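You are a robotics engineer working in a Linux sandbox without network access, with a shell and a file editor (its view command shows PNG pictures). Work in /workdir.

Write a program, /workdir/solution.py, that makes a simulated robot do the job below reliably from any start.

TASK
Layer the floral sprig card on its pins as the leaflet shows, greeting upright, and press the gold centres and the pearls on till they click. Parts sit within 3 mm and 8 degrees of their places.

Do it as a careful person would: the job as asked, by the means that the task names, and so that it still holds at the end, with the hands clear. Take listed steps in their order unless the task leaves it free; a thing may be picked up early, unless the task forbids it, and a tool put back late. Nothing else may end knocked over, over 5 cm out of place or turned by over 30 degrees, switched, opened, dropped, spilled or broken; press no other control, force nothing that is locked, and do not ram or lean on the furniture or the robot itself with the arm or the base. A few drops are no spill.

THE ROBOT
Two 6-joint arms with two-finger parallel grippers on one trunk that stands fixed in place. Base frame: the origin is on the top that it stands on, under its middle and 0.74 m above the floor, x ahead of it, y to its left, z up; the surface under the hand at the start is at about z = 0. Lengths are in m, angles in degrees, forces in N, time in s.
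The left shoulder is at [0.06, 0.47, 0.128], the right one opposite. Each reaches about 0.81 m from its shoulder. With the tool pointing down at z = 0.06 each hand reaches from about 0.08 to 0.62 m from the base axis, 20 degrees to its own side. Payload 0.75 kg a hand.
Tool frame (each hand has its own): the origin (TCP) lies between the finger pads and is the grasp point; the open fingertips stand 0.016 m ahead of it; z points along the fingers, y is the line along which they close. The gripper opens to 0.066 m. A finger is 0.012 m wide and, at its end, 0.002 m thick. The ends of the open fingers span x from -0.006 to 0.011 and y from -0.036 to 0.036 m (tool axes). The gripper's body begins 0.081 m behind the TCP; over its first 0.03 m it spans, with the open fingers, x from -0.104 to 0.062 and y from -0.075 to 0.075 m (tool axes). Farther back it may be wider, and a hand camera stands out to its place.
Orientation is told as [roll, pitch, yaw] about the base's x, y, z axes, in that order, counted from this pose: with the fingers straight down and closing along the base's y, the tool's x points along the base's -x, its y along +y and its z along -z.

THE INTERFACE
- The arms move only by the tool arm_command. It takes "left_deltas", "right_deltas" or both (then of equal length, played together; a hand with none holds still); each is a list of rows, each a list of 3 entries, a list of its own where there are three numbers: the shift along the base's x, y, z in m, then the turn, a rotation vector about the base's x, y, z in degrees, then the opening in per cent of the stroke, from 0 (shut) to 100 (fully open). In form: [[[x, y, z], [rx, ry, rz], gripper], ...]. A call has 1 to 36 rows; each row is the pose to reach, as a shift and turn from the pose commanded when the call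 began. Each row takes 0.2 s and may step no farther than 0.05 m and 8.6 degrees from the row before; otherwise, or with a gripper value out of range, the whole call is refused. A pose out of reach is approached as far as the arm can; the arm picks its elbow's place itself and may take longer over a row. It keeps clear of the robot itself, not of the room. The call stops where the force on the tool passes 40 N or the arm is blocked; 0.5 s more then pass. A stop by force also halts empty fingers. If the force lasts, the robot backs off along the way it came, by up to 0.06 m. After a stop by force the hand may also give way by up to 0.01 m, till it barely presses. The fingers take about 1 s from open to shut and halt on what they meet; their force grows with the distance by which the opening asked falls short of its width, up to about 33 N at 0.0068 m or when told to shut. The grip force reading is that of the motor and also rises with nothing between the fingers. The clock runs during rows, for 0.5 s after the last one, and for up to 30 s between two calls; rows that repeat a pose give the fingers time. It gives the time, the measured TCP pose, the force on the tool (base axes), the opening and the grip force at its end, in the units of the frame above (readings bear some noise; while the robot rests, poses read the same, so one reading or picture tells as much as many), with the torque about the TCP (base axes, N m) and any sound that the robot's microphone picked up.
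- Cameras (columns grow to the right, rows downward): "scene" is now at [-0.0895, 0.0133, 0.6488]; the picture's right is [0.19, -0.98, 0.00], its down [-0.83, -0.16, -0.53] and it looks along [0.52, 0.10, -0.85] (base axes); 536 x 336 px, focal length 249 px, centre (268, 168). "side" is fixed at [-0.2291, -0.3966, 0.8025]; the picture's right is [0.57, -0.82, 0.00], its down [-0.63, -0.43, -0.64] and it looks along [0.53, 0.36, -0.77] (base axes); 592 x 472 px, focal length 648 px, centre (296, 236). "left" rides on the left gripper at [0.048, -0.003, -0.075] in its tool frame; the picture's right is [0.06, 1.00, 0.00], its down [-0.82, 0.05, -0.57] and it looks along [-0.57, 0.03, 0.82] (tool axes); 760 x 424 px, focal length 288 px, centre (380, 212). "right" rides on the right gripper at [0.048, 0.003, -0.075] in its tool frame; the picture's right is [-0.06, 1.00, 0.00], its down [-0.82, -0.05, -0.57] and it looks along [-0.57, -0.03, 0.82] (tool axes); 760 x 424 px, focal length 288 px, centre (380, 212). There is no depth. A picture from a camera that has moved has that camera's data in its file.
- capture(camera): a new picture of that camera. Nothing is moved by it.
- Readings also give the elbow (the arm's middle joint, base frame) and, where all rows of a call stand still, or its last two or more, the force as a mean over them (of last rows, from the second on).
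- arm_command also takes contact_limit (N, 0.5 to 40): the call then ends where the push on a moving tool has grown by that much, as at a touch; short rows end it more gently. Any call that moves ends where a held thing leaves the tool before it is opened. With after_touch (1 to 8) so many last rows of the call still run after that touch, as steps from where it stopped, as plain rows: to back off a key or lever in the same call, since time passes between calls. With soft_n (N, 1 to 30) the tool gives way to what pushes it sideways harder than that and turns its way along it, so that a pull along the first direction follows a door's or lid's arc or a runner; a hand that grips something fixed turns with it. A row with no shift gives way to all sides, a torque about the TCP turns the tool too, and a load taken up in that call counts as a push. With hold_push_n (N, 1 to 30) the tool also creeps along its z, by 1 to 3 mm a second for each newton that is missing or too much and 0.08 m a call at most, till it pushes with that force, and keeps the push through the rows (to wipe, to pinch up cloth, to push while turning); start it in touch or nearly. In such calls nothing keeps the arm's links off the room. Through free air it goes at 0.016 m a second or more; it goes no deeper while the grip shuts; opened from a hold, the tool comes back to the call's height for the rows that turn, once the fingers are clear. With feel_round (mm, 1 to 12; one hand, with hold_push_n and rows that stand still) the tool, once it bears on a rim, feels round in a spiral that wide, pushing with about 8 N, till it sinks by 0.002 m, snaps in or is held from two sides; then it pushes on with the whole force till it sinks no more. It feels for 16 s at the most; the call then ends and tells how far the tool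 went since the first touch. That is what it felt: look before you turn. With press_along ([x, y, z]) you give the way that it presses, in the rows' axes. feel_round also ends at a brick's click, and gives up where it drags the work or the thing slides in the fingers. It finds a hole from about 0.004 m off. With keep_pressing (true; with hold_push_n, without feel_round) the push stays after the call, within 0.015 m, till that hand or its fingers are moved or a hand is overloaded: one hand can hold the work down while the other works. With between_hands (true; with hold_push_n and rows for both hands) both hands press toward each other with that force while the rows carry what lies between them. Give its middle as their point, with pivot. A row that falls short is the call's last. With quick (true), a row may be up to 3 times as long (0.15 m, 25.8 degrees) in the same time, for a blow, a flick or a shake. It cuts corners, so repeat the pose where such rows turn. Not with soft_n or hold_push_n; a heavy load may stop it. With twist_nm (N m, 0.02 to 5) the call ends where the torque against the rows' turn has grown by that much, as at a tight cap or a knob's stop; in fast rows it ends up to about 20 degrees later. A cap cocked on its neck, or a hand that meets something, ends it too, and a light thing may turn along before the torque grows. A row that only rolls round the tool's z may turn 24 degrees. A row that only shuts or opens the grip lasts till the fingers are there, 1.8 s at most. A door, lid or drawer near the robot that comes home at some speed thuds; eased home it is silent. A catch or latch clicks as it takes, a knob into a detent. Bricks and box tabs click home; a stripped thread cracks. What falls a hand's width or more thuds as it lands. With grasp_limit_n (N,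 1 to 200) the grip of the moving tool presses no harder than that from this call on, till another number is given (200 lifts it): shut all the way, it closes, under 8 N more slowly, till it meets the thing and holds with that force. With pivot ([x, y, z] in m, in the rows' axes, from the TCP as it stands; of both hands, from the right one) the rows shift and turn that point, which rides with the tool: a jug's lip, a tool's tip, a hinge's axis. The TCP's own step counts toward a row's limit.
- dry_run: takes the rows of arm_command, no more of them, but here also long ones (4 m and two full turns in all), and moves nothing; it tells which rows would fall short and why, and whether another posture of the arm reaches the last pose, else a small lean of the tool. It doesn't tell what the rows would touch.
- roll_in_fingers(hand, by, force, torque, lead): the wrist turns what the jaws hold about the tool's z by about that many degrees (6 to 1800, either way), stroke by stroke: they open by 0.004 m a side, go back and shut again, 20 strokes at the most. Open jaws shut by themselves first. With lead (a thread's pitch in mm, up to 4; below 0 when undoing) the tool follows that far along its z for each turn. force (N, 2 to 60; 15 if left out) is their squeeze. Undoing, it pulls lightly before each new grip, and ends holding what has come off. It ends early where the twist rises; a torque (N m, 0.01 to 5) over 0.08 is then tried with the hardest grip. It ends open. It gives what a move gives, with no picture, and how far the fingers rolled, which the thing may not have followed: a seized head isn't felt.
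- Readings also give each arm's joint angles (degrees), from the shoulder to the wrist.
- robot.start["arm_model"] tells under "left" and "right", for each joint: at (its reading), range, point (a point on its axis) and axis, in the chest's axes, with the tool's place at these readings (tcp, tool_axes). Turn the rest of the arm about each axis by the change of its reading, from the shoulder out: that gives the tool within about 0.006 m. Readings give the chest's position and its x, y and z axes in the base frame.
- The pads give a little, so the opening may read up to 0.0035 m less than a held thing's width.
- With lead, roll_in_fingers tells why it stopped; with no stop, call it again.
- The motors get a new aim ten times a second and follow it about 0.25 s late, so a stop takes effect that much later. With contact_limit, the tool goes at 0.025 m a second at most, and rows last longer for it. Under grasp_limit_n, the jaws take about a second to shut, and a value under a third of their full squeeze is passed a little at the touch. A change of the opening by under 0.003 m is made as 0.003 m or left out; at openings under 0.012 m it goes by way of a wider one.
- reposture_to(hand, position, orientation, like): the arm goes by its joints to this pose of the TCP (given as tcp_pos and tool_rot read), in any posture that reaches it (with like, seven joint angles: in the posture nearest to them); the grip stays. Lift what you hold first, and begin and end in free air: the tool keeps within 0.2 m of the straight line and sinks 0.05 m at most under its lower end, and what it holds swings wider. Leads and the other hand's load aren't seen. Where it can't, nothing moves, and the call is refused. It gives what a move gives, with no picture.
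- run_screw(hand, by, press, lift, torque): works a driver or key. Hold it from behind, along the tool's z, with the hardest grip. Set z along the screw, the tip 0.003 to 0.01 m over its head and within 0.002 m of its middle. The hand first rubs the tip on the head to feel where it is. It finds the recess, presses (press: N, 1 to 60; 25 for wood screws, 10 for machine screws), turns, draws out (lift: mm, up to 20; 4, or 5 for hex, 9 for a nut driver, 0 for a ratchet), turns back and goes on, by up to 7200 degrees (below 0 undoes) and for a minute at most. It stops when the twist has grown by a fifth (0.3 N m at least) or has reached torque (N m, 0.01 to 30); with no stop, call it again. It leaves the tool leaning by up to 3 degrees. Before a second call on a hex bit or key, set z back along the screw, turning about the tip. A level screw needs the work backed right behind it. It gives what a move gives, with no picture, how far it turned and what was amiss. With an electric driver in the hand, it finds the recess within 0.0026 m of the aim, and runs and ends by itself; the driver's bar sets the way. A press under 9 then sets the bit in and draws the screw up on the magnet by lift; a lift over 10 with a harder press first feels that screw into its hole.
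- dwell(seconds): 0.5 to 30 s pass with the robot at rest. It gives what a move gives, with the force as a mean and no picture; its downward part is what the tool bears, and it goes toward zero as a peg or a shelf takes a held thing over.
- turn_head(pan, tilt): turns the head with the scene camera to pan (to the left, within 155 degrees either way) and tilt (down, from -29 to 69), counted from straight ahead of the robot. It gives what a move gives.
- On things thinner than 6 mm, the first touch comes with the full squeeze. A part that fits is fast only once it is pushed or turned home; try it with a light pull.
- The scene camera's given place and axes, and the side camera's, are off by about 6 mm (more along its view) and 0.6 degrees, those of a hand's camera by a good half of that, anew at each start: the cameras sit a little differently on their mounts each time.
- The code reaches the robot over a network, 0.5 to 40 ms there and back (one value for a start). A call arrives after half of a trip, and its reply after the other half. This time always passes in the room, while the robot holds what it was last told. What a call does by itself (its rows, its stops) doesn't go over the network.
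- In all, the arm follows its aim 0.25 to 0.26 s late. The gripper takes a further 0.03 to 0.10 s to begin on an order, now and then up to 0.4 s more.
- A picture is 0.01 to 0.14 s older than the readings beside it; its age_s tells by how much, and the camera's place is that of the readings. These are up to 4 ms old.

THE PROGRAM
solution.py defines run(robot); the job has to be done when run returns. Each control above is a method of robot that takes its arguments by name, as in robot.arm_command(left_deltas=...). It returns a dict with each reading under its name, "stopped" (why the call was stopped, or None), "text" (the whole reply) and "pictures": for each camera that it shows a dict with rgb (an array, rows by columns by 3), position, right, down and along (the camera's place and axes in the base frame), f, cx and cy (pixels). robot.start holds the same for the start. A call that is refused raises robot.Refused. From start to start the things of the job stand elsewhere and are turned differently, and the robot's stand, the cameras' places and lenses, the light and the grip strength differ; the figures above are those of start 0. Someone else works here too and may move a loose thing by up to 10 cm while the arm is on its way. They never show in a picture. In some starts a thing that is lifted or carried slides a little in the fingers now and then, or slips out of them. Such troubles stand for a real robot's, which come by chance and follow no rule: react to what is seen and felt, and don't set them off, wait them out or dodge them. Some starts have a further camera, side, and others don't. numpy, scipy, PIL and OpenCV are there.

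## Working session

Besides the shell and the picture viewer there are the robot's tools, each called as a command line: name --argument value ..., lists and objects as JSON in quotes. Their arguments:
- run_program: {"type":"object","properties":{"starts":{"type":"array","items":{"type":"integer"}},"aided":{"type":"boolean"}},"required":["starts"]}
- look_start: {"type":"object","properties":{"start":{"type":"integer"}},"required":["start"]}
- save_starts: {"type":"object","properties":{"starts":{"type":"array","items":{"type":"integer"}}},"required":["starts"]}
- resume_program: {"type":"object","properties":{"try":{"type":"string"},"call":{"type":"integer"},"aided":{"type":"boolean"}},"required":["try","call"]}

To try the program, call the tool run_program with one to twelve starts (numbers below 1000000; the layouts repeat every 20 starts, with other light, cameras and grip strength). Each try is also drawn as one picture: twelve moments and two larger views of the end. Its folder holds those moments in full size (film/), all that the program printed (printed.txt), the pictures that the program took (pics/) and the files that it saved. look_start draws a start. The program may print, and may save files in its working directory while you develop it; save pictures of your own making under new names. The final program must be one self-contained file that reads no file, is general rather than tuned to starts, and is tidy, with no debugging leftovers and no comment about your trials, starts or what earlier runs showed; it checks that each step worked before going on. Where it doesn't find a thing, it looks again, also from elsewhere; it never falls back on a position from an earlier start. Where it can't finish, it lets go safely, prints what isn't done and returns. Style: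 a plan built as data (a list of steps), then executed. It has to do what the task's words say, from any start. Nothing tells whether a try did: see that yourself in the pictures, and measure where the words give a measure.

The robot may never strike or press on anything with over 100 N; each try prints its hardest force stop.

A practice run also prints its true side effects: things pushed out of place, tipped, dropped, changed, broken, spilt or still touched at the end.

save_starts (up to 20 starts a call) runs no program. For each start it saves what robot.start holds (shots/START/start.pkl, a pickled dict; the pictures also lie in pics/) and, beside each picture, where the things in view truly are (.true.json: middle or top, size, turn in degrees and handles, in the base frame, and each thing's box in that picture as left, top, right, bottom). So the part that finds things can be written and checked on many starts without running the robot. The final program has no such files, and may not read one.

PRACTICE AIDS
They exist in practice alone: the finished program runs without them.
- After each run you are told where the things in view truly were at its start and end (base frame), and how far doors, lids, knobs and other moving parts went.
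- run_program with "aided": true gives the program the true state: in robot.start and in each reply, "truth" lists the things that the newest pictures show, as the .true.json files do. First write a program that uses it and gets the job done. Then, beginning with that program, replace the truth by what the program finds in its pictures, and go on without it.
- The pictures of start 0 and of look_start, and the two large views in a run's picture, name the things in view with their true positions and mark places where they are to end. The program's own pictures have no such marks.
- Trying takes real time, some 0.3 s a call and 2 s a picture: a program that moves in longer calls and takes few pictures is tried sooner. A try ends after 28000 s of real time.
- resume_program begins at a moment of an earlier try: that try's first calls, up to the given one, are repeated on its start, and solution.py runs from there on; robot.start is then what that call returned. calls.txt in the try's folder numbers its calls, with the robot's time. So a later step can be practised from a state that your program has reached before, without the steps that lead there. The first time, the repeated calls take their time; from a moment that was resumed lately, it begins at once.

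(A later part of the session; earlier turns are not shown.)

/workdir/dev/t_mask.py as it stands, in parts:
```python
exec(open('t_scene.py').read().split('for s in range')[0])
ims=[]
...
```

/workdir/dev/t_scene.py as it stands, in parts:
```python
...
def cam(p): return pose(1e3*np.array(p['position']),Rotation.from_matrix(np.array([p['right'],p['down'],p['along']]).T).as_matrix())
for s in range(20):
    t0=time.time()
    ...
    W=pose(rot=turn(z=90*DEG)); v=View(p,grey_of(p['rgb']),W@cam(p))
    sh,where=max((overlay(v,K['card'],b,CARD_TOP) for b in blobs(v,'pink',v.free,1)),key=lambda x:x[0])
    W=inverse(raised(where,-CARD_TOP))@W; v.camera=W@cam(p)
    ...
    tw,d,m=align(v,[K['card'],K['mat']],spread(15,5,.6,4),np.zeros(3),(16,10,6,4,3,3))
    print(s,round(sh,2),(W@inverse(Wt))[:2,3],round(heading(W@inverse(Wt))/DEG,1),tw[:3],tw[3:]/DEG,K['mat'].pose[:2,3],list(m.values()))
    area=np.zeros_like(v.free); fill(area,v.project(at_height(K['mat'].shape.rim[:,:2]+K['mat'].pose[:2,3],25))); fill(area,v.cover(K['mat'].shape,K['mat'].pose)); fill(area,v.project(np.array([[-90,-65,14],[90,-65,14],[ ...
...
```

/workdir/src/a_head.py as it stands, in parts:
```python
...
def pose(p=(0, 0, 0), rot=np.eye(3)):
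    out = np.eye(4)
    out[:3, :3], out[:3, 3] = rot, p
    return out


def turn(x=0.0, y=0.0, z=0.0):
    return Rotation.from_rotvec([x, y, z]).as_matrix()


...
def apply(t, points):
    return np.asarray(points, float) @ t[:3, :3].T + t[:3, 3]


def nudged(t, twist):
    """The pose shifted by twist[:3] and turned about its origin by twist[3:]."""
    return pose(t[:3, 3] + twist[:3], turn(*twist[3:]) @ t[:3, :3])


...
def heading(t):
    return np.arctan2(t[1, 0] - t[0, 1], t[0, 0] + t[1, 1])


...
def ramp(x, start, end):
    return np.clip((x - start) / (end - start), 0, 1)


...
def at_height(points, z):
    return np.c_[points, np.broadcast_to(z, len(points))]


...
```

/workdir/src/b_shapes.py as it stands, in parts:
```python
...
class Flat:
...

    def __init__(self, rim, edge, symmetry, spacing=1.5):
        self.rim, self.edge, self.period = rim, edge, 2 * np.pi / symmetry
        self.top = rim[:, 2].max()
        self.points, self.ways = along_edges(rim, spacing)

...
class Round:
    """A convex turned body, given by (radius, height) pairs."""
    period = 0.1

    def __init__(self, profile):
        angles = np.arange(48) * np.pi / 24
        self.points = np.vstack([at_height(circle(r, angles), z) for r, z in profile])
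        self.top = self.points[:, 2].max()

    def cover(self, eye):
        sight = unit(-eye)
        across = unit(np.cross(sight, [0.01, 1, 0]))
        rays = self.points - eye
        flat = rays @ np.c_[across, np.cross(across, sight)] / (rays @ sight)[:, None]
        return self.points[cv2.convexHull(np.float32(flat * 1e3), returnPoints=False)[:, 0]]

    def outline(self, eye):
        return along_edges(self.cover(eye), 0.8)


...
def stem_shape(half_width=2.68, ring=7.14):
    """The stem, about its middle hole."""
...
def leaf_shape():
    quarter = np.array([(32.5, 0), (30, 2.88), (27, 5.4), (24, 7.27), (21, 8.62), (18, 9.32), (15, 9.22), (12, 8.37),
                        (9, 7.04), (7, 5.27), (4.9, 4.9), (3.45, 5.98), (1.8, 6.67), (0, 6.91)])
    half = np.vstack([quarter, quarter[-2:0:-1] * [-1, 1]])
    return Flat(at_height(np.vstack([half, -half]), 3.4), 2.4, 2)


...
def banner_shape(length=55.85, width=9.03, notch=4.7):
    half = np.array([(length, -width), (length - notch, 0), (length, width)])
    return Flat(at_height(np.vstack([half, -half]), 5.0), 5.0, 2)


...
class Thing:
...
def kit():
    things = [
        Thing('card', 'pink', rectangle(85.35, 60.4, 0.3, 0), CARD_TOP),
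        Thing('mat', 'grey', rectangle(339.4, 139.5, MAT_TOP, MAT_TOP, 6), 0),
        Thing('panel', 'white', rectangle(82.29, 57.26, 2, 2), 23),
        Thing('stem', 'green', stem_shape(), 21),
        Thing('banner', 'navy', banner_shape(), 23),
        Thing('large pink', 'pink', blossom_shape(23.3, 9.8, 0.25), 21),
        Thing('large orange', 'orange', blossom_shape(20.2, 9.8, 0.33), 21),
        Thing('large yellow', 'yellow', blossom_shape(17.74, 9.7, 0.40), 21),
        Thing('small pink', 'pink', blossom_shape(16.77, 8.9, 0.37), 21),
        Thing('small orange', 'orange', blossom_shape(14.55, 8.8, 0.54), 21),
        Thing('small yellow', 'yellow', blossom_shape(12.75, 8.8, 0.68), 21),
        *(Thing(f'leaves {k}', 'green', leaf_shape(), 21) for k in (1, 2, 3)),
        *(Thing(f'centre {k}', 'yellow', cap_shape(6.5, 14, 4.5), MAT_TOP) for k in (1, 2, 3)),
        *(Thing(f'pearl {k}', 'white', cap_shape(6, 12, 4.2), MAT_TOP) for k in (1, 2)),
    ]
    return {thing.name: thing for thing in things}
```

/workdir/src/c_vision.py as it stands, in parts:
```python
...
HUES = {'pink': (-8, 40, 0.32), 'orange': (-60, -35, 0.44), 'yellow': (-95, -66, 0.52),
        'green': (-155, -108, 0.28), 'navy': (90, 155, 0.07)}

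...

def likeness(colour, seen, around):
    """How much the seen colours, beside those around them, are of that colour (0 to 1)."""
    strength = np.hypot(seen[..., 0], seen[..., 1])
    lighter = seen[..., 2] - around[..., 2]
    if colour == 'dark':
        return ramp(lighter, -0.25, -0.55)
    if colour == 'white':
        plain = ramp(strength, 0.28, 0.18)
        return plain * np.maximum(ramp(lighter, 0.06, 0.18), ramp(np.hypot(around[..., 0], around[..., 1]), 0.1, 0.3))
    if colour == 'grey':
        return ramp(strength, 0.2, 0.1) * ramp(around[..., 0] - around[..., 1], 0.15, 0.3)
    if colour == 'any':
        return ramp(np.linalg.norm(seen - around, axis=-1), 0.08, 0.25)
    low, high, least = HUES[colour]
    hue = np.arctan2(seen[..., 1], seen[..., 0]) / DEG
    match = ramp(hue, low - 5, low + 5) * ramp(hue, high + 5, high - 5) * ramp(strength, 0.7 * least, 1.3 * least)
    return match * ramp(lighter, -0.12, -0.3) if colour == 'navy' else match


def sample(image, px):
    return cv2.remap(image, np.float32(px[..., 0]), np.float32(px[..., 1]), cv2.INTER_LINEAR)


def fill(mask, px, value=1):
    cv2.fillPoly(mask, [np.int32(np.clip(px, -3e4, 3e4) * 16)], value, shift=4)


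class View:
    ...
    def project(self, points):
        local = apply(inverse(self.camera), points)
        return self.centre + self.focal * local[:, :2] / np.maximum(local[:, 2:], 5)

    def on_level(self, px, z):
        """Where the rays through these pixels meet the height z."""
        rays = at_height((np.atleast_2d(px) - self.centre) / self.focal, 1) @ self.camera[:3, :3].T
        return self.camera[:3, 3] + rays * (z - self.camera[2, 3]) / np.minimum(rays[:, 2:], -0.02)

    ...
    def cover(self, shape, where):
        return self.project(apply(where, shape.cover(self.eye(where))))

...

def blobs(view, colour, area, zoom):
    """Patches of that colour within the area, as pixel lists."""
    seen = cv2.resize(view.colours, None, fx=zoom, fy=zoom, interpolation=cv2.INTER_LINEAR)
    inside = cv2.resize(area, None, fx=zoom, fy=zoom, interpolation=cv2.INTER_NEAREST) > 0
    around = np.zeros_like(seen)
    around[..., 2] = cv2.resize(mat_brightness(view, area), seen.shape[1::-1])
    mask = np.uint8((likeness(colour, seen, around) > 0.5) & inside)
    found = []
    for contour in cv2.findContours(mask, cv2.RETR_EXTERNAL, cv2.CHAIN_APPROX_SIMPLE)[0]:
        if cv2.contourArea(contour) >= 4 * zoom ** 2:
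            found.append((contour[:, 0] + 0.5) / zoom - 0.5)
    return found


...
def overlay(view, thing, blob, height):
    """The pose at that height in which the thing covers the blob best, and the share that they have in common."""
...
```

View /workdir/v/a.png

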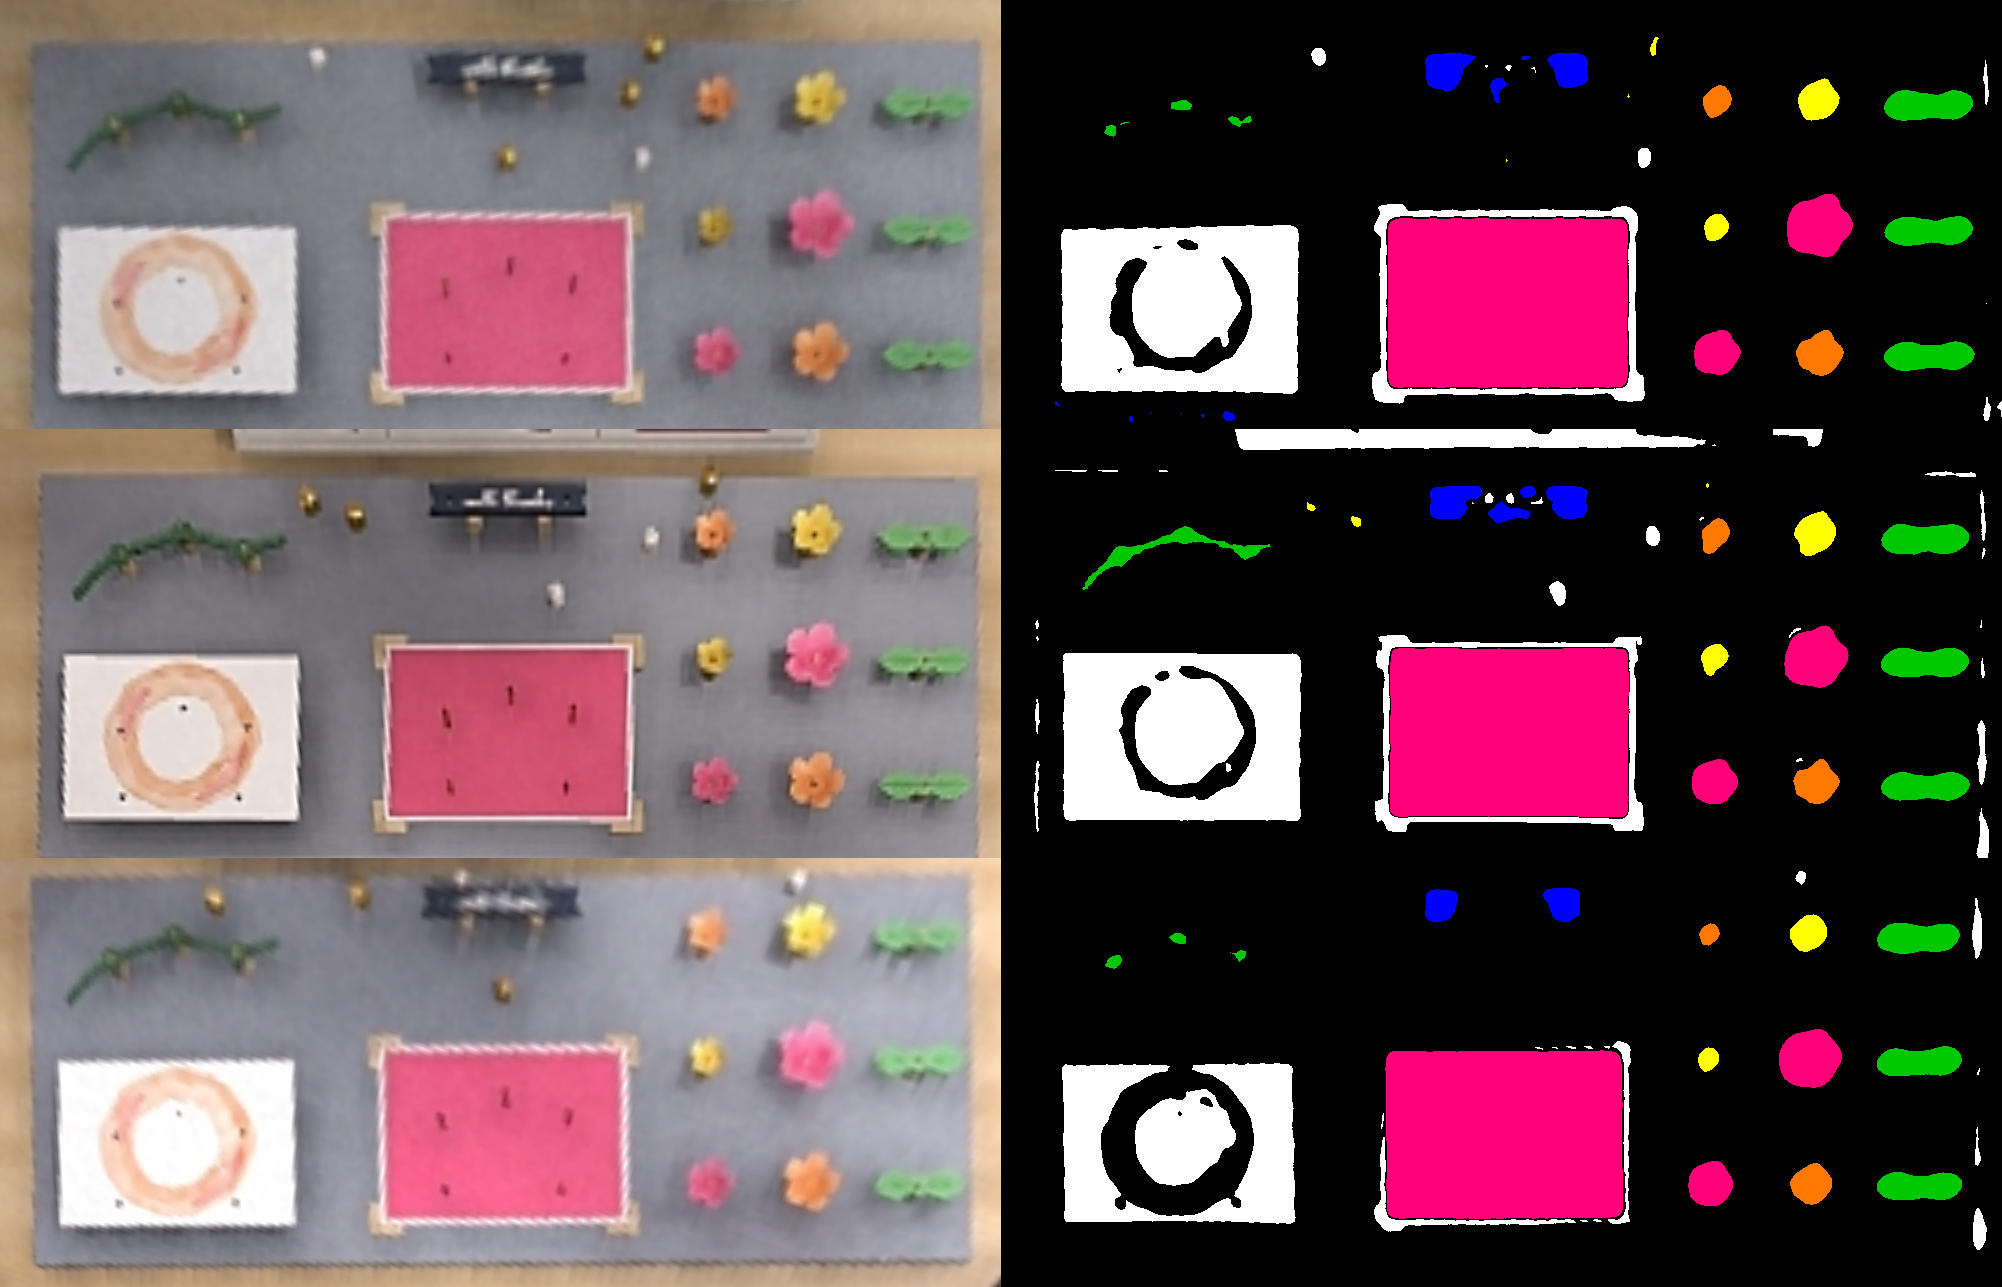

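```bash
cd /workdir/src && python3 - <<'E'
s=open('c_vision.py').read()
s=s[:s.index('def blobs(')]
s=s.replace("def likeness(colour, seen, around):","def likeness(colour, seen, around, faint=0.7):").replace("ramp(strength, 0.7 * least, 1.3 * least)","ramp(strength, faint * least, 1.3 * least)")
s+='''def evidence(colour, seen, free):
    """How much each point of a top view has that colour."""
    if colour not in ('white', 'navy'):
        return likeness(colour, seen, seen, faint=0.15)
    strength = np.hypot(seen[..., 0], seen[..., 1])
    plain = (strength < 0.08) & (free > 0)
    level = np.median(seen[plain, 2]) if plain.any() else 0
    plain = np.float32(plain & (abs(seen[..., 2] - level) < 0.2))
    level += cv2.GaussianBlur(plain * (seen[..., 2] - level), (0, 0), 15) / (cv2.GaussianBlur(plain, (0, 0), 15) + 0.01)
    if colour == 'white':
        return ramp(seen[..., 2] - level, 0.02, 0.25) * ramp(strength, 0.28, 0.15)
    return ramp(seen[..., 2] - level, -0.15, -0.5) * ramp(seen[..., 1] - seen[..., 0], -0.05, 0.08)


def spot(view, thing, middle, radius, height, others=(), yaws=None):
    """Seeks the thing lying level within the radius of that middle. Returns a score (0 to 1) and its pose."""
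    size = np.linalg.norm(thing.shape.points[:, :2], axis=1).max()
    cell = max(0.5, size / 40, np.max(radius) / 220)
    level, pad = height + 0.7 * thing.shape.top, int((size + 12) / cell)
    half = np.int32(np.broadcast_to(radius, 2) / cell)
    grid = np.stack(np.meshgrid(*(np.arange(-h - pad, h + pad + 1) for h in half)), -1) * cell + middle[:2]
    px = view.project(at_height(grid.reshape(-1, 2), level)).reshape(grid.shape)
    free = view.free.copy()
    for other in others:
        fill(free, view.cover(other.shape, other.pose), 0)
    free = sample(free, px)
    shows = np.float32(evidence(thing.colour, sample(view.colours, px), free) * free)
    band = cv2.getStructuringElement(cv2.MORPH_ELLIPSE, (2 * int(max(4 / cell, 2)) + 1,) * 2)
    if yaws is None:
        yaws = np.arange(-thing.shape.period / 2, thing.shape.period / 2, min(3 / size, 0.12))
    best = (0, None)
    for yaw in yaws:
        where = pose([*middle[:2], height], turn(z=yaw))
        inside = np.zeros((2 * pad + 1,) * 2, np.float32)
        fill(inside, (view.on_level(view.cover(thing.shape, where), level) - where[:3, 3])[:, :2] / cell + pad)
        means = [cv2.matchTemplate(shows, mask, cv2.TM_CCORR)
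                 / np.maximum(cv2.matchTemplate(free, mask, cv2.TM_CCORR), 0.5 * mask.sum())
                 for mask in (inside, cv2.dilate(inside, band) - inside)]
        _, score, _, place = cv2.minMaxLoc(means[0] - means[1])
        if score > best[0]:
            best = (score, nudged(where, np.r_[(place - half) * cell, 0, 0, 0, 0]))
    return best

'''
open('c_vision.py','w').write(s)
E
cd ../dev; python3 - <<'E'
s=open('t_scene.py').read()
s=s.replace("sh,where=max((overlay(v,K['card'],b,CARD_TOP) for b in blobs(v,'pink',v.free,1)),key=lambda x:x[0])","sh,where=spot(v,K['card'],np.array([0,280.]),(350,250),CARD_TOP)")
s=s[:s.index("    area=np")]+'''    out=[]; area=np.zeros_like(v.free); fill(area,v.project(at_height(K['mat'].shape.rim[:,:2]+K['mat'].pose[:2,3],25))); fill(area,v.cover(K['mat'].shape,K['mat'].pose));fill(area,v.project(np.array([[-100,-75,14],[100,-75,14],[100,75,14],[-100,75,14]])),0); v.free*=area
    done=[]
    for t in list(K.values())[2:]:
        sh,where=spot(v,t,K['mat'].pose[:3,3],(340,140),t.rest,done)
        if sh>.15:
            t.pose=where; done.append(t); P=np.array([apply(Wt,np.array(x['centre'])*1e3)[:2] for x in tr]); e=np.linalg.norm(P-where[:2,3]+([2,20] if t.name=='stem' else 0),axis=1).min()
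            out.append(f"{t.name[0]+t.name.split()[-1][0]}:{sh:.2f}/{e:.0f}/{heading(where)/DEG:.0f}")
    print('   ',' '.join(out),'MISSING',[t.name for t in K.values() if t.pose is None],round(time.time()-t0,1))
'''
s=s.replace("    print(s,round(sh,2)","    0 and print(s,round(sh,2)")
open('t_scene.py','w').write(s)
E
python3 t_scene.py
```

```text
    pp:0.74/2/2 ss:0.40/1/0 bb:0.30/41/-66 lp:0.60/3/-2 lo:0.66/1/-2 ly:0.59/3/-2 sp:0.33/14/-29 so:0.58/3/-8 sy:0.59/3/5 l1:0.56/2/1 l2:0.55/2/1 l3:0.48/2/1 c1:0.38/5/-3 c2:0.36/1/-3 c3:0.33/2/-3 p1:0.62/43/-3 p2:0.62/4/-3 MISSING [] 2.9
    pp:0.77/1/0 ss:0.54/2/0 bb:0.33/1/-1 lp:0.60/2/-2 lo:0.58/2/5 ly:0.56/4/33 sp:0.32/14/-2 so:0.47/4/5 sy:0.52/4/26 l1:0.54/2/1 l2:0.47/3/1 l3:0.45/5/1 c1:0.34/1/-3 c2:0.29/2/-3 c3:0.28/3/-3 p1:0.71/1/-3 p2:0.39/56/-3 MISSING [] 2.8
    pp:0.80/3/-2 ss:0.37/0/0 bb:0.31/49/81 lp:0.61/3/5 lo:0.65/3/-2 ly:0.56/4/-22 sp:0.34/14/-8 so:0.53/2/5 sy:0.55/3/-2 l1:0.55/4/1 l2:0.52/4/1 l3:0.47/5/1 c1:0.33/2/-3 c2:0.29/3/-3 c3:0.26/2/-3 p1:0.53/68/-3 p2:0.47/4/-3 MISSING [] 2.8
    pp:0.77/1/0 ss:0.54/1/0 bb:0.32/1/-1 lp:0.60/3/5 lo:0.67/2/-2 ly:0.60/2/5 sp:0.61/2/12 so:0.56/2/5 sy:0.61/2/5 l1:0.61/1/1 l2:0.55/1/1 l3:0.49/3/1 c1:0.46/2/-3 c2:0.41/1/-3 c3:0.31/1/-3 p1:0.66/35/-3 p2:0.46/4/-3 MISSING [] 2.9
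    pp:0.77/1/0 ss:0.57/1/0 bb:0.37/1/-1 lp:0.61/2/5 lo:0.66/2/-2 ly:0.57/3/-2 sp:0.34/13/-8 so:0.55/3/19 sy:0.58/3/26 l1:0.55/2/1 l2:0.51/1/1 l3:0.46/3/1 c1:0.43/2/-3 c2:0.40/1/-3 c3:0.28/2/-3 p1:0.65/3/-3 p2:0.52/45/-3 MISSING [] 2.9
    pp:0.75/2/2 ss:0.31/2/0 bb:0.29/29/-17 lp:0.60/2/-2 lo:0.44/3/26 ly:0.50/4/33 sp:0.31/15/-29 so:0.44/4/-29 sy:0.46/2/-15 l1:0.45/1/1 l2:0.44/3/1 l3:0.40/5/1 c1:0.24/1/-3 c2:0.22/1/-3 c3:0.21/1/-3 p1:0.57/2/-3 p2:0.41/51/-3 MISSING [] 2.9
    pp:0.73/3/-2 ss:0.33/1/0 bb:0.27/1/-1 lp:0.61/3/-2 lo:0.63/4/-2 ly:0.54/5/19 sp:0.32/15/-29 so:0.53/3/-8 sy:0.53/3/26 l1:0.51/3/1 l2:0.47/4/1 l3:0.45/6/1 c1:0.25/2/-3 c2:0.25/1/-3 c3:0.24/4/-3 p1:0.70/28/-3 p2:0.69/2/-3 MISSING [] 2.8
    pp:0.76/1/-2 ss:0.32/29/-165 bb:0.32/49/-90 lp:0.60/1/5 lo:0.59/3/-2 ly:0.54/3/33 sp:0.32/14/-8 so:0.49/2/-8 sy:0.54/2/-2 l1:0.60/4/6 l2:0.48/3/1 l3:0.42/4/1 c1:0.32/3/-3 c2:0.25/1/-3 c3:0.24/2/-3 p1:0.60/37/-3 p2:0.56/5/-3 MISSING [] 2.9
    pp:0.80/1/0 ss:0.57/1/0 bb:0.28/28/48 lp:0.61/2/5 lo:0.66/1/-2 ly:0.61/3/5 sp:0.61/1/-2 so:0.56/2/5 sy:0.62/2/-2 l1:0.59/2/1 l2:0.53/2/1 l3:0.47/3/1 c1:0.41/1/-3 c2:0.36/1/-3 c3:0.26/2/-3 p1:0.67/46/-3 p2:0.33/5/-3 MISSING [] 2.8
    pp:0.84/2/0 ss:0.56/2/0 bb:0.27/31/-17 lp:0.59/3/-2 lo:0.67/3/-2 ly:0.62/3/-2 sp:0.33/12/-2 so:0.57/2/5 sy:0.64/2/-2 l1:0.62/2/1 l2:0.55/2/1 l3:0.49/3/1 c1:0.36/1/-3 c2:0.25/2/-3 c3:0.20/2/-3 p1:0.67/1/-3 p2:0.54/48/-3 MISSING [] 2.8
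    pp:0.80/1/-2 ss:0.48/2/0 bb:0.34/0/-1 lp:0.59/3/-2 lo:0.61/4/5 ly:0.58/3/19 sp:0.33/8/12 so:0.54/4/-8 sy:0.59/4/26 l1:0.55/2/1 l2:0.50/3/1 l3:0.46/3/1 c1:0.44/1/-3 c2:0.44/0/-3 c3:0.39/1/-3 p1:0.61/3/-3 p2:0.36/37/-3 MISSING [] 2.8
    pp:0.80/0/0 ss:0.51/3/0 bb:0.34/53/78 lp:0.59/2/-2 lo:0.63/3/5 ly:0.57/2/-2 sp:0.34/13/-2 so:0.54/3/-8 sy:0.57/3/-2 l1:0.53/2/1 l2:0.51/3/1 l3:0.49/2/1 c1:0.43/2/-3 c2:0.37/2/-3 c3:0.33/1/-3 p1:0.60/36/-3 p2:0.27/1/-3 MISSING [] 2.8
    pp:0.70/1/-2 ss:0.38/1/0 bb:0.29/38/-62 lp:0.62/2/-2 lo:0.60/2/-2 ly:0.51/4/33 sp:0.30/14/-2 so:0.43/3/26 sy:0.48/4/26 l1:0.46/3/1 l2:0.44/3/1 l3:0.40/5/1 c1:0.27/2/-3 c2:0.21/1/-3 p1:0.40/6/-3 p2:0.35/98/-3 MISSING ['centre 3'] 2.8
    pp:0.74/2/2 ss:0.48/1/0 bb:0.28/43/81 lp:0.60/3/-2 lo:0.64/2/-2 ly:0.56/4/-36 sp:0.33/14/-2 so:0.49/4/5 sy:0.56/4/-2 l1:0.53/2/1 l2:0.47/2/1 l3:0.45/3/1 c1:0.34/3/-3 c2:0.28/2/-3 c3:0.20/25/-3 p1:0.56/5/-3 p2:0.56/34/-3 MISSING [] 2.8
    pp:0.76/1/2 ss:0.42/1/0 bb:0.30/2/-1 lp:0.61/2/-2 lo:0.63/2/-2 ly:0.55/5/19 sp:0.33/14/-2 so:0.52/4/26 sy:0.55/4/5 l1:0.55/1/1 l2:0.49/3/1 l3:0.43/3/1 c1:0.31/2/-3 c2:0.29/1/-3 c3:0.24/3/-3 p1:0.67/3/-3 p2:0.51/56/-3 MISSING [] 2.7
    pp:0.67/3/2 ss:0.31/29/-165 bb:0.28/27/23 lp:0.61/2/5 lo:0.65/3/-2 ly:0.55/4/-22 sp:0.34/15/-8 so:0.55/1/5 sy:0.53/4/-2 l1:0.66/6/1 l2:0.46/4/1 l3:0.43/6/1 c1:0.27/3/-3 c2:0.24/2/-3 c3:0.18/11/-3 p1:0.39/96/-3 p2:0.36/58/-3 MISSING [] 2.7
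    pp:0.83/1/-2 ss:0.34/31/-165 bb:0.27/29/54 lp:0.59/2/-2 lo:0.64/1/-2 ly:0.57/3/5 sp:0.35/12/-2 so:0.50/2/-8 sy:0.51/3/5 l1:0.64/2/1 l2:0.56/2/1 l3:0.48/10/-4 c1:0.25/2/-3 c2:0.21/1/-3 p1:0.42/3/-3 p2:0.40/26/-3 MISSING ['centre 3'] 2.7
    pp:0.75/1/0 ss:0.56/2/0 bb:0.30/1/-1 lp:0.64/1/5 lo:0.69/1/-2 ly:0.60/3/-2 sp:0.31/10/12 so:0.58/1/5 sy:0.62/2/-2 l1:0.58/2/1 l2:0.55/2/1 l3:0.55/2/1 c1:0.49/1/-3 c2:0.44/1/-3 c3:0.30/1/-3 p1:0.57/3/-3 MISSING ['pearl 2'] 2.8
    pp:0.67/1/-2 ss:0.47/3/0 bb:0.32/41/-66 lp:0.65/2/-2 lo:0.71/2/-2 ly:0.58/3/-2 sp:0.31/14/-2 so:0.58/3/5 sy:0.61/3/-2 l1:0.55/2/1 l2:0.51/2/1 l3:0.49/3/1 c1:0.32/2/-3 c2:0.22/1/-3 c3:0.21/22/-3 p1:0.75/2/-3 p2:0.68/31/-3 MISSING [] 2.7
    pp:0.79/1/0 ss:0.56/3/0 bb:0.32/41/-66 lp:0.61/2/-2 lo:0.67/2/-2 ly:0.58/3/5 sp:0.32/9/12 so:0.55/3/26 sy:0.60/3/5 l1:0.60/1/1 l2:0.54/1/1 l3:0.50/2/1 c1:0.45/3/-3 c2:0.39/2/-3 c3:0.25/4/-3 p1:0.58/5/-3 p2:0.53/31/-3 MISSING [] 2.8
```

```bash
cd /workdir/src && python3 - <<'E'
s=open('c_vision.py').read()
s=s.replace("""    free = view.free.copy()
    for other in others:
        fill(free, view.cover(other.shape, other.pose), 0)
    free = sample(free, px)
    shows = np.float32(evidence(thing.colour, sample(view.colours, px), free) * free)
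""","""    taken = np.zeros_like(view.free)
    for other in others:
        fill(taken, view.cover(other.shape, other.pose))
    free, vacant = sample(view.free, px), 1 - sample(cv2.dilate(taken, np.ones((3, 3))), px)
    shows = np.float32(evidence(thing.colour, sample(view.colours, px), free * vacant) * free * vacant)
    unprinted = np.hypot(*np.mgrid[-pad:pad + 1, -pad:pad + 1]) * cell >= thing.shape.printed
""").replace("for mask in (inside, cv2.dilate","for mask in (inside * unprinted, cv2.dilate").replace("'green': (-155, -108, 0.28),","'gold': (-95, -52, 0.52), 'green': (-155, -108, 0.28),")
open('c_vision.py','w').write(s)
s=open('b_shapes.py').read()
s=s.replace("""    def __init__(self, rim, edge, symmetry, spacing=1.5):
""","""    def __init__(self, rim, edge, symmetry, spacing=1.5, printed=0):
        self.printed = printed      # radius within which print hides its own colour
""").replace("    period = 0.1\n","    period, printed = 0.1, 0\n").replace("5.0), 5.0, 2)","5.0), 5.0, 2, printed=29)").replace("f'centre {k}', 'yellow'","f'centre {k}', 'gold'")
a="        Thing('stem', 'green', stem_shape(), 21),\n"; b="        *(Thing(f'leaves {k}', 'green', leaf_shape(), 21) for k in (1, 2, 3)),\n"
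s=s.replace(a,'').replace(b,b+a)
open('b_shapes.py','w').write(s)
E
cd ../dev; python3 t_scene.py | cut -c1-330
```

```text
    pp:0.74/2/2 bb:0.65/60/-41 lp:0.60/3/-2 lo:0.66/1/-2 ly:0.59/3/-2 sp:0.33/14/-29 so:0.58/3/-8 sy:0.59/3/5 l1:0.56/2/1 l2:0.55/2/1 l3:0.48/2/1 ss:0.40/1/0 c1:0.36/1/-3 c2:0.34/1/-3 c3:0.31/3/-3 p1:0.62/43/-3 p2:0.62/4/-3 MISSING [] 2.8
    pp:0.77/1/0 bb:0.69/36/-56 lp:0.60/2/-2 lo:0.58/2/5 ly:0.56/4/33 sp:0.32/14/-2 so:0.47/4/5 sy:0.52/4/26 l1:0.54/2/1 l2:0.47/3/1 l3:0.45/5/1 ss:0.54/2/0 c1:0.38/1/-3 c2:0.37/1/-3 c3:0.26/2/-3 p1:0.71/1/-3 p2:0.33/8/-3 MISSING [] 2.8
    pp:0.80/3/-2 bb:0.65/71/-44 lp:0.61/3/5 lo:0.65/3/-2 ly:0.56/4/-22 sp:0.34/14/-8 so:0.53/2/5 sy:0.55/3/-2 l1:0.55/4/1 l2:0.52/4/1 l3:0.47/5/1 ss:0.37/0/0 c1:0.33/2/-3 c2:0.28/3/-3 c3:0.25/2/-3 p1:0.47/4/-3 p2:0.22/111/-3 MISSING [] 2.8
    pp:0.77/1/0 bb:0.65/55/-41 lp:0.60/3/5 lo:0.67/2/-2 ly:0.60/2/5 sp:0.61/2/12 so:0.56/2/5 sy:0.61/2/5 l1:0.61/1/1 l2:0.55/1/1 l3:0.49/3/1 ss:0.54/1/0 c1:0.46/2/-3 c2:0.42/1/-3 c3:0.32/1/-3 p1:0.66/35/-3 p2:0.32/8/-3 MISSING [] 2.8
    pp:0.77/1/0 bb:0.64/37/-56 lp:0.61/2/5 lo:0.66/2/-2 ly:0.57/3/-2 sp:0.34/13/-8 so:0.55/3/19 sy:0.58/3/26 l1:0.55/2/1 l2:0.51/1/1 l3:0.46/3/1 ss:0.57/1/0 c1:0.44/2/-3 c2:0.39/1/-3 c3:0.26/3/-3 p1:0.65/3/-3 p2:0.52/45/-3 MISSING [] 2.9
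    pp:0.75/2/2 bb:0.66/35/-56 lp:0.60/2/-2 lo:0.44/3/26 ly:0.50/4/33 sp:0.31/15/-29 so:0.44/4/-29 sy:0.46/2/-15 l1:0.45/1/1 l2:0.44/3/1 l3:0.40/5/1 ss:0.31/2/0 c1:0.24/1/-3 c2:0.22/1/-3 c3:0.19/134/-3 p1:0.57/2/-3 p2:0.21/43/-3 MISSING [] 2.8
    pp:0.73/3/-2 bb:0.63/25/42 lp:0.61/3/-2 lo:0.63/4/-2 ly:0.54/5/19 sp:0.32/15/-29 so:0.53/3/-8 sy:0.53/3/26 l1:0.51/3/1 l2:0.47/4/1 l3:0.45/6/1 ss:0.33/1/0 c1:0.27/1/-3 c2:0.26/2/-3 c3:0.22/4/-3 p1:0.70/28/-3 p2:0.65/1/-3 MISSING [] 2.8
    pp:0.76/1/-2 bb:0.66/27/42 lp:0.60/1/5 lo:0.59/3/-2 ly:0.54/3/33 sp:0.32/14/-8 so:0.49/2/-8 sy:0.54/2/-2 l1:0.51/2/1 l2:0.48/3/1 l3:0.42/4/1 ss:0.30/0/0 c1:0.31/3/-3 c2:0.27/1/-3 c3:0.24/1/-3 p1:0.60/37/-3 p2:0.57/5/-3 MISSING [] 2.8
    pp:0.80/1/0 bb:0.64/16/39 lp:0.61/2/5 lo:0.66/1/-2 ly:0.61/3/5 sp:0.61/1/-2 so:0.56/2/5 sy:0.62/2/-2 l1:0.59/2/1 l2:0.53/2/1 l3:0.47/3/1 ss:0.57/1/0 c1:0.36/1/-3 c2:0.36/1/-3 c3:0.35/1/-3 p1:0.66/46/-3 p2:0.31/8/-3 MISSING [] 2.7
    pp:0.84/2/0 bb:0.66/34/-44 lp:0.59/3/-2 lo:0.67/3/-2 ly:0.62/3/-2 sp:0.33/12/-2 so:0.57/2/5 sy:0.64/2/-2 l1:0.62/2/1 l2:0.55/2/1 l3:0.49/3/1 ss:0.56/2/0 c1:0.37/1/-3 c2:0.28/2/-3 c3:0.24/2/-3 p1:0.67/1/-3 p2:0.54/48/-3 MISSING [] 2.8
    pp:0.80/1/-2 bb:0.65/51/36 lp:0.59/3/-2 lo:0.61/4/5 ly:0.58/3/19 sp:0.33/8/12 so:0.54/4/-8 sy:0.59/4/26 l1:0.55/2/1 l2:0.50/3/1 l3:0.46/3/1 ss:0.48/2/0 c1:0.45/1/-3 c2:0.44/0/-3 c3:0.39/1/-3 p1:0.61/3/-3 p2:0.31/38/-3 MISSING [] 2.9
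    pp:0.80/0/0 bb:0.64/18/-44 lp:0.59/2/-2 lo:0.63/3/5 ly:0.57/2/-2 sp:0.34/13/-2 so:0.54/3/-8 sy:0.57/3/-2 l1:0.53/2/1 l2:0.51/3/1 l3:0.49/2/1 ss:0.51/3/0 c1:0.43/2/-3 c2:0.35/2/-3 c3:0.33/1/-3 p1:0.60/36/-3 p2:0.26/19/-3 MISSING [] 3.1
    pp:0.70/1/-2 bb:0.65/35/54 lp:0.62/2/-2 lo:0.60/2/-2 ly:0.51/4/33 sp:0.30/14/-2 so:0.43/3/26 sy:0.48/4/26 l1:0.46/3/1 l2:0.44/3/1 l3:0.40/5/1 ss:0.38/1/0 c1:0.28/2/-3 c2:0.26/1/-3 c3:0.23/1/-3 p1:0.40/6/-3 p2:0.21/47/-3 MISSING [] 3.2
    pp:0.74/2/2 bb:0.65/40/-62 lp:0.60/3/-2 lo:0.64/2/-2 ly:0.56/4/-36 sp:0.33/14/-2 so:0.49/4/5 sy:0.56/4/-2 l1:0.53/2/1 l2:0.47/2/1 l3:0.45/3/1 ss:0.48/1/0 c1:0.38/2/-3 c2:0.32/2/-3 c3:0.24/130/-3 p1:0.56/5/-3 p2:0.55/34/-3 MISSING [] 3.1
    pp:0.76/1/2 bb:0.64/35/54 lp:0.61/2/-2 lo:0.63/2/-2 ly:0.55/5/19 sp:0.33/14/-2 so:0.52/4/26 sy:0.55/4/5 l1:0.55/1/1 l2:0.49/3/1 l3:0.43/3/1 ss:0.42/1/0 c1:0.31/2/-3 c2:0.30/1/-3 c3:0.22/3/-3 p1:0.67/3/-3 p2:0.51/56/-3 MISSING [] 3.2
    pp:0.67/3/2 bb:0.63/21/45 lp:0.61/2/5 lo:0.65/3/-2 ly:0.55/4/-22 sp:0.34/15/-8 so:0.55/1/5 sy:0.53/4/-2 l1:0.52/3/1 l2:0.46/4/1 l3:0.43/6/1 ss:0.28/2/0 c1:0.26/1/-3 c2:0.24/2/-3 c3:0.22/2/-3 p1:0.36/58/-3 p2:0.27/63/-3 MISSING [] 3.2
    pp:0.83/1/-2 bb:0.65/26/42 lp:0.59/2/-2 lo:0.64/1/-2 ly:0.57/3/5 sp:0.35/12/-2 so:0.50/2/-8 sy:0.51/3/5 l1:0.64/2/1 l2:0.60/2/1 l3:0.56/2/1 ss:0.23/3/0 c1:0.25/2/-3 c2:0.23/1/-3 p1:0.39/26/-3 p2:0.37/2/-3 MISSING ['centre 3'] 3.1
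    pp:0.75/1/0 bb:0.65/8/39 lp:0.64/1/5 lo:0.69/1/-2 ly:0.60/3/-2 sp:0.31/10/12 so:0.58/1/5 sy:0.62/2/-2 l1:0.58/2/1 l2:0.55/2/1 l3:0.55/2/1 ss:0.56/2/0 c1:0.49/1/-3 c2:0.47/1/-3 c3:0.27/132/-3 p1:0.57/3/-3 p2:0.23/21/-3 MISSING [] 3.1
    pp:0.67/1/-2 bb:0.65/36/54 lp:0.65/2/-2 lo:0.71/2/-2 ly:0.58/3/-2 sp:0.31/14/-2 so:0.58/3/5 sy:0.61/3/-2 l1:0.55/2/1 l2:0.51/2/1 l3:0.49/3/1 ss:0.47/3/0 c1:0.41/2/-3 c2:0.28/1/-3 c3:0.27/131/-3 p1:0.75/2/-3 p2:0.67/31/-3 MISSING [] 3.1
    pp:0.79/1/0 bb:0.67/37/-56 lp:0.61/2/-2 lo:0.67/2/-2 ly:0.58/3/5 sp:0.32/9/12 so:0.55/3/26 sy:0.60/3/5 l1:0.60/1/1 l2:0.54/1/1 l3:0.50/2/1 ss:0.56/3/0 c1:0.48/3/-3 c2:0.44/1/-3 c3:0.32/2/-3 p1:0.58/5/-3 p2:0.53/31/-3 MISSING [] 3.2
```

```bash
cd /workdir/dev; sed -e 's/for s in range(20)/for s in range(2)/' -e 's/{e:.0f}/{where[:2,3]}/' t_scene.py > t2.py; python3 t2.py
```

```text
    pp:0.74/[-228.72   -8.89]/2 bb:0.65/[-74.58 180.49]/-41 lp:0.60/[143.33 -40.51]/-2 lo:0.66/[215.97 -40.51]/-2 ly:0.59/[214.42 134.13]/-2 sp:0.33/[203.61  42.94]/-29 so:0.58/[143.33 134.13]/-8 sy:0.59/[143.33  46.04]/5 l1:0.56/[293.24 -40.51]/1 l2:0.55/[293.24  46.04]/1 l3:0.48/[293.24 134.13]/1 ss:0.40/[-231.41  135.9 ]/0 c1:0.36/[ 86.15 148.04]/-3 c2:0.34/[ -0.39 103.22]/-3 c3:0.31/[103.15 182.04]/-3 p1:0.62/[ 96.97 104.76]/-3 p2:0.62/[-133.3   175.85]/-3 MISSING [] 2.9
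    pp:0.77/[-228.84  -10.43]/0 bb:0.69/[ 19.57 188.22]/-56 lp:0.60/[144.75 -42.05]/-2 lo:0.58/[215.84 -42.05]/5 ly:0.56/[214.3  132.59]/33 sp:0.32/[205.03  39.86]/-2 so:0.47/[143.21 132.59]/5 sy:0.52/[143.21  44.5 ]/26 l1:0.54/[293.12 -42.05]/1 l2:0.47/[293.12  44.5 ]/1 l3:0.45/[291.57 131.04]/1 ss:0.54/[-229.29  136.6 ]/0 c1:0.38/[ -0.52 103.22]/-3 c2:0.37/[-49.97 103.22]/-3 c3:0.26/[-170.52  177.41]/-3 p1:0.71/[ 50.48 103.22]/-3 p2:0.33/[  4.12 165.04]/-3 MISSING [] 2.9
```

```bash
cd /workdir/src && python3 - <<'E'
s=open('c_vision.py').read()
s=s.replace("def likeness(colour, seen, around, faint=0.7):","def likeness(colour, seen, around, faint=0.7, full=1.3):").replace("faint * least, 1.3 * least","faint * least, full * least").replace("faint=0.15)","faint=0.1, full=2.2)")
s=s.replace("""        means = [cv2.matchTemplate(shows, mask, cv2.TM_CCORR)
                 / np.maximum(cv2.matchTemplate(free, mask, cv2.TM_CCORR), 0.5 * mask.sum())
                 for mask in (inside * unprinted, cv2.dilate(inside, band) - inside)]
        _, score, _, place = cv2.minMaxLoc(means[0] - means[1])
""","""        own, around = inside * unprinted, cv2.dilate(inside, band) - inside
        scores = cv2.matchTemplate(shows, own / own.sum() - 0.8 * around / around.sum(), cv2.TM_CCORR)
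        _, score, _, place = cv2.minMaxLoc(scores)
""")
open('c_vision.py','w').write(s)
E
cd ../dev; sed -i 's/sh>.15/sh>.1/' t_scene.py; python3 t_scene.py | cut -c1-330
```

```text
    pp:0.76/2/2 bb:0.58/1/-1 lp:0.61/3/5 lo:0.44/3/5 ly:0.43/3/-2 sp:0.62/2/5 so:0.37/3/-8 sy:0.38/3/5 l1:0.55/2/1 l2:0.52/2/1 l3:0.49/2/1 ss:0.24/1/0 c1:0.21/1/-3 c2:0.20/3/-3 c3:0.20/1/-3 p1:0.63/4/-3 p2:0.62/43/-3 MISSING [] 1.0
    pp:0.79/1/0 bb:0.64/1/-1 lp:0.55/3/5 lo:0.37/2/5 ly:0.37/4/33 sp:0.60/2/5 so:0.29/4/12 sy:0.33/4/26 l1:0.46/2/1 l2:0.45/3/1 l3:0.44/5/1 ss:0.32/2/0 c1:0.23/1/-3 c2:0.22/1/-3 c3:0.17/2/-3 p1:0.72/1/-3 p2:0.26/55/-3 MISSING [] 0.9
    pp:0.81/3/-2 bb:0.61/0/-1 lp:0.59/4/-2 lo:0.41/3/-2 ly:0.38/4/-22 sp:0.61/3/5 so:0.32/2/5 sy:0.36/3/12 l1:0.50/4/1 l2:0.48/4/1 l3:0.46/3/1 ss:0.22/0/0 c1:0.20/2/-3 c2:0.17/3/-3 c3:0.16/2/-3 p1:0.47/4/-3 p2:0.41/70/-3 MISSING [] 0.9
    pp:0.79/1/0 bb:0.59/2/-1 lp:0.59/3/5 lo:0.42/2/-2 ly:0.43/2/5 sp:0.65/2/5 so:0.34/2/5 sy:0.40/2/5 l1:0.55/1/1 l2:0.52/1/1 l3:0.50/1/1 ss:0.33/1/0 c1:0.27/2/-3 c2:0.25/1/-3 c3:0.19/1/-3 p1:0.67/35/-3 p2:0.21/45/-3 MISSING [] 0.9
    pp:0.78/1/0 bb:0.66/1/-1 lp:0.60/3/-2 lo:0.43/2/-2 ly:0.42/3/-2 sp:0.62/2/5 so:0.35/3/19 sy:0.39/3/26 l1:0.54/2/1 l2:0.52/1/1 l3:0.50/3/1 ss:0.35/1/0 c1:0.26/2/-3 c2:0.23/1/-3 c3:0.17/4/-3 p1:0.66/3/-3 p2:0.52/45/-3 MISSING [] 0.9
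    pp:0.77/2/2 bb:0.64/2/-1 lp:0.52/3/19 lo:0.27/3/26 ly:0.33/4/33 sp:0.51/2/26 so:0.27/4/-29 sy:0.28/2/-15 l1:0.40/1/1 l2:0.38/3/1 l3:0.36/5/1 ss:0.19/2/0 c1:0.15/1/-3 c2:0.13/1/-3 c3:0.12/119/-3 p1:0.58/2/-3 p2:0.34/51/-3 MISSING [] 0.9
    pp:0.75/3/-2 bb:0.63/1/-1 lp:0.57/5/5 lo:0.40/4/-2 ly:0.38/5/19 sp:0.59/3/5 so:0.32/3/-8 sy:0.33/4/5 l1:0.50/3/1 l2:0.46/4/1 l3:0.43/6/1 ss:0.21/1/0 c1:0.16/1/-3 c2:0.16/2/-3 c3:0.15/4/-3 p1:0.71/28/-3 p2:0.67/1/-3 MISSING [] 0.9
    pp:0.78/1/-2 bb:0.61/2/2 lp:0.53/4/-2 lo:0.37/3/-2 ly:0.36/3/33 sp:0.59/3/5 so:0.30/2/5 sy:0.34/3/12 l1:0.47/2/1 l2:0.45/3/1 l3:0.43/3/1 ss:0.19/0/0 c1:0.19/3/-3 c2:0.16/1/-3 c3:0.15/1/-3 p1:0.62/37/-3 p2:0.58/5/-3 MISSING [] 0.9
    pp:0.81/1/0 bb:0.57/1/2 lp:0.65/2/5 lo:0.43/1/-2 ly:0.44/3/5 sp:0.63/1/5 so:0.34/2/5 sy:0.41/2/-2 l1:0.56/2/1 l2:0.52/3/1 l3:0.49/3/1 ss:0.34/1/0 c1:0.24/1/-3 c2:0.22/1/-3 c3:0.21/1/-3 p1:0.67/46/-3 p2:0.19/48/-3 MISSING [] 0.9
    pp:0.84/2/0 bb:0.58/1/-1 lp:0.64/4/5 lo:0.43/3/-2 ly:0.43/3/5 sp:0.64/1/-2 so:0.35/2/5 sy:0.41/2/-2 l1:0.57/2/1 l2:0.52/2/1 l3:0.49/3/1 ss:0.34/2/0 c1:0.22/1/-3 c2:0.17/2/-3 c3:0.15/2/-3 p1:0.67/1/-3 p2:0.54/48/-3 MISSING [] 0.9
    pp:0.81/1/0 bb:0.65/0/-1 lp:0.58/4/-2 lo:0.39/4/5 ly:0.40/3/19 sp:0.63/3/5 so:0.34/4/-8 sy:0.39/4/19 l1:0.52/2/1 l2:0.50/3/1 l3:0.48/3/1 ss:0.30/2/0 c1:0.26/1/-3 c2:0.26/0/-3 c3:0.23/1/-3 p1:0.62/3/-3 p2:0.35/39/-3 MISSING [] 0.9
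    pp:0.81/0/0 bb:0.58/1/-1 lp:0.59/4/5 lo:0.40/3/5 ly:0.40/2/-2 sp:0.61/3/5 so:0.33/3/-8 sy:0.37/3/26 l1:0.49/2/1 l2:0.49/3/1 l3:0.47/2/1 ss:0.30/3/0 c1:0.25/2/-3 c2:0.22/2/-3 c3:0.20/1/-3 p1:0.60/36/-3 p2:0.31/58/-3 MISSING [] 0.9
    pp:0.74/1/-2 bb:0.61/1/-1 lp:0.54/3/5 lo:0.38/2/-2 ly:0.35/4/33 sp:0.56/2/-2 so:0.26/3/26 sy:0.30/4/26 l1:0.42/3/1 l2:0.40/3/1 l3:0.37/5/1 ss:0.23/1/0 c1:0.17/2/-3 c2:0.17/1/-3 c3:0.15/131/-3 p1:0.41/6/-3 p2:0.32/50/-3 MISSING [] 0.9
    pp:0.76/2/2 bb:0.61/1/-1 lp:0.56/4/5 lo:0.40/2/-2 ly:0.39/4/33 sp:0.60/2/5 so:0.30/4/5 sy:0.37/4/5 l1:0.48/2/1 l2:0.46/2/1 l3:0.44/3/1 ss:0.29/1/0 c1:0.22/2/-3 c2:0.19/2/-3 c3:0.15/127/-3 p1:0.57/5/-3 p2:0.56/34/-3 MISSING [] 0.9
    pp:0.78/1/2 bb:0.65/2/-1 lp:0.58/4/5 lo:0.41/2/-2 ly:0.36/5/19 sp:0.61/2/5 so:0.32/4/26 sy:0.35/4/5 l1:0.49/1/1 l2:0.46/3/1 l3:0.45/3/1 ss:0.25/1/0 c1:0.19/2/-3 c2:0.18/1/-3 c3:0.15/3/-3 p1:0.67/3/-3 p2:0.51/56/-3 MISSING [] 0.9
    pp:0.71/3/2 bb:0.58/1/2 lp:0.58/5/-2 lo:0.41/3/-2 ly:0.38/4/33 sp:0.58/3/5 so:0.34/1/5 sy:0.32/4/-2 l1:0.49/3/1 l2:0.46/4/1 l3:0.44/5/1 ss:0.17/2/0 c1:0.16/1/-3 c2:0.15/3/-3 c3:0.15/2/-3 p1:0.35/58/-3 p2:0.33/56/-3 MISSING [] 0.9
    pp:0.85/1/-2 bb:0.57/1/-1 lp:0.58/4/5 lo:0.38/1/-2 ly:0.37/3/5 sp:0.60/3/5 so:0.30/2/-8 sy:0.31/3/5 l1:0.50/2/1 l2:0.48/2/1 l3:0.47/2/1 ss:0.14/3/0 c1:0.15/2/-3 c2:0.14/1/-3 c3:0.10/1/-3 p1:0.39/26/-3 p2:0.33/2/-3 MISSING [] 1.0
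    pp:0.75/1/0 bb:0.64/1/-1 lp:0.60/3/-2 lo:0.46/1/-2 ly:0.45/3/5 sp:0.60/2/12 so:0.38/1/5 sy:0.42/2/-2 l1:0.53/2/1 l2:0.52/2/1 l3:0.51/2/1 ss:0.34/2/0 c1:0.29/1/-3 c2:0.29/1/-3 c3:0.27/1/-3 p1:0.57/3/-3 p2:0.16/54/-3 MISSING [] 0.9
    pp:0.69/1/-2 bb:0.65/1/-1 lp:0.59/3/-2 lo:0.47/2/-2 ly:0.45/3/-2 sp:0.60/2/-2 so:0.37/3/5 sy:0.41/3/5 l1:0.53/2/1 l2:0.50/2/1 l3:0.49/2/1 ss:0.28/3/0 c1:0.25/2/-3 c2:0.17/1/-3 c3:0.15/127/-3 p1:0.76/2/-3 p2:0.68/31/-3 MISSING [] 0.9
    pp:0.80/1/0 bb:0.65/1/-1 lp:0.59/3/5 lo:0.44/2/-2 ly:0.43/3/5 sp:0.63/2/5 so:0.35/3/26 sy:0.41/3/5 l1:0.53/1/1 l2:0.52/2/1 l3:0.52/1/1 ss:0.34/3/0 c1:0.29/3/-3 c2:0.26/1/-3 c3:0.20/2/-3 p1:0.58/5/-3 p2:0.53/31/-3 MISSING [] 0.9
```

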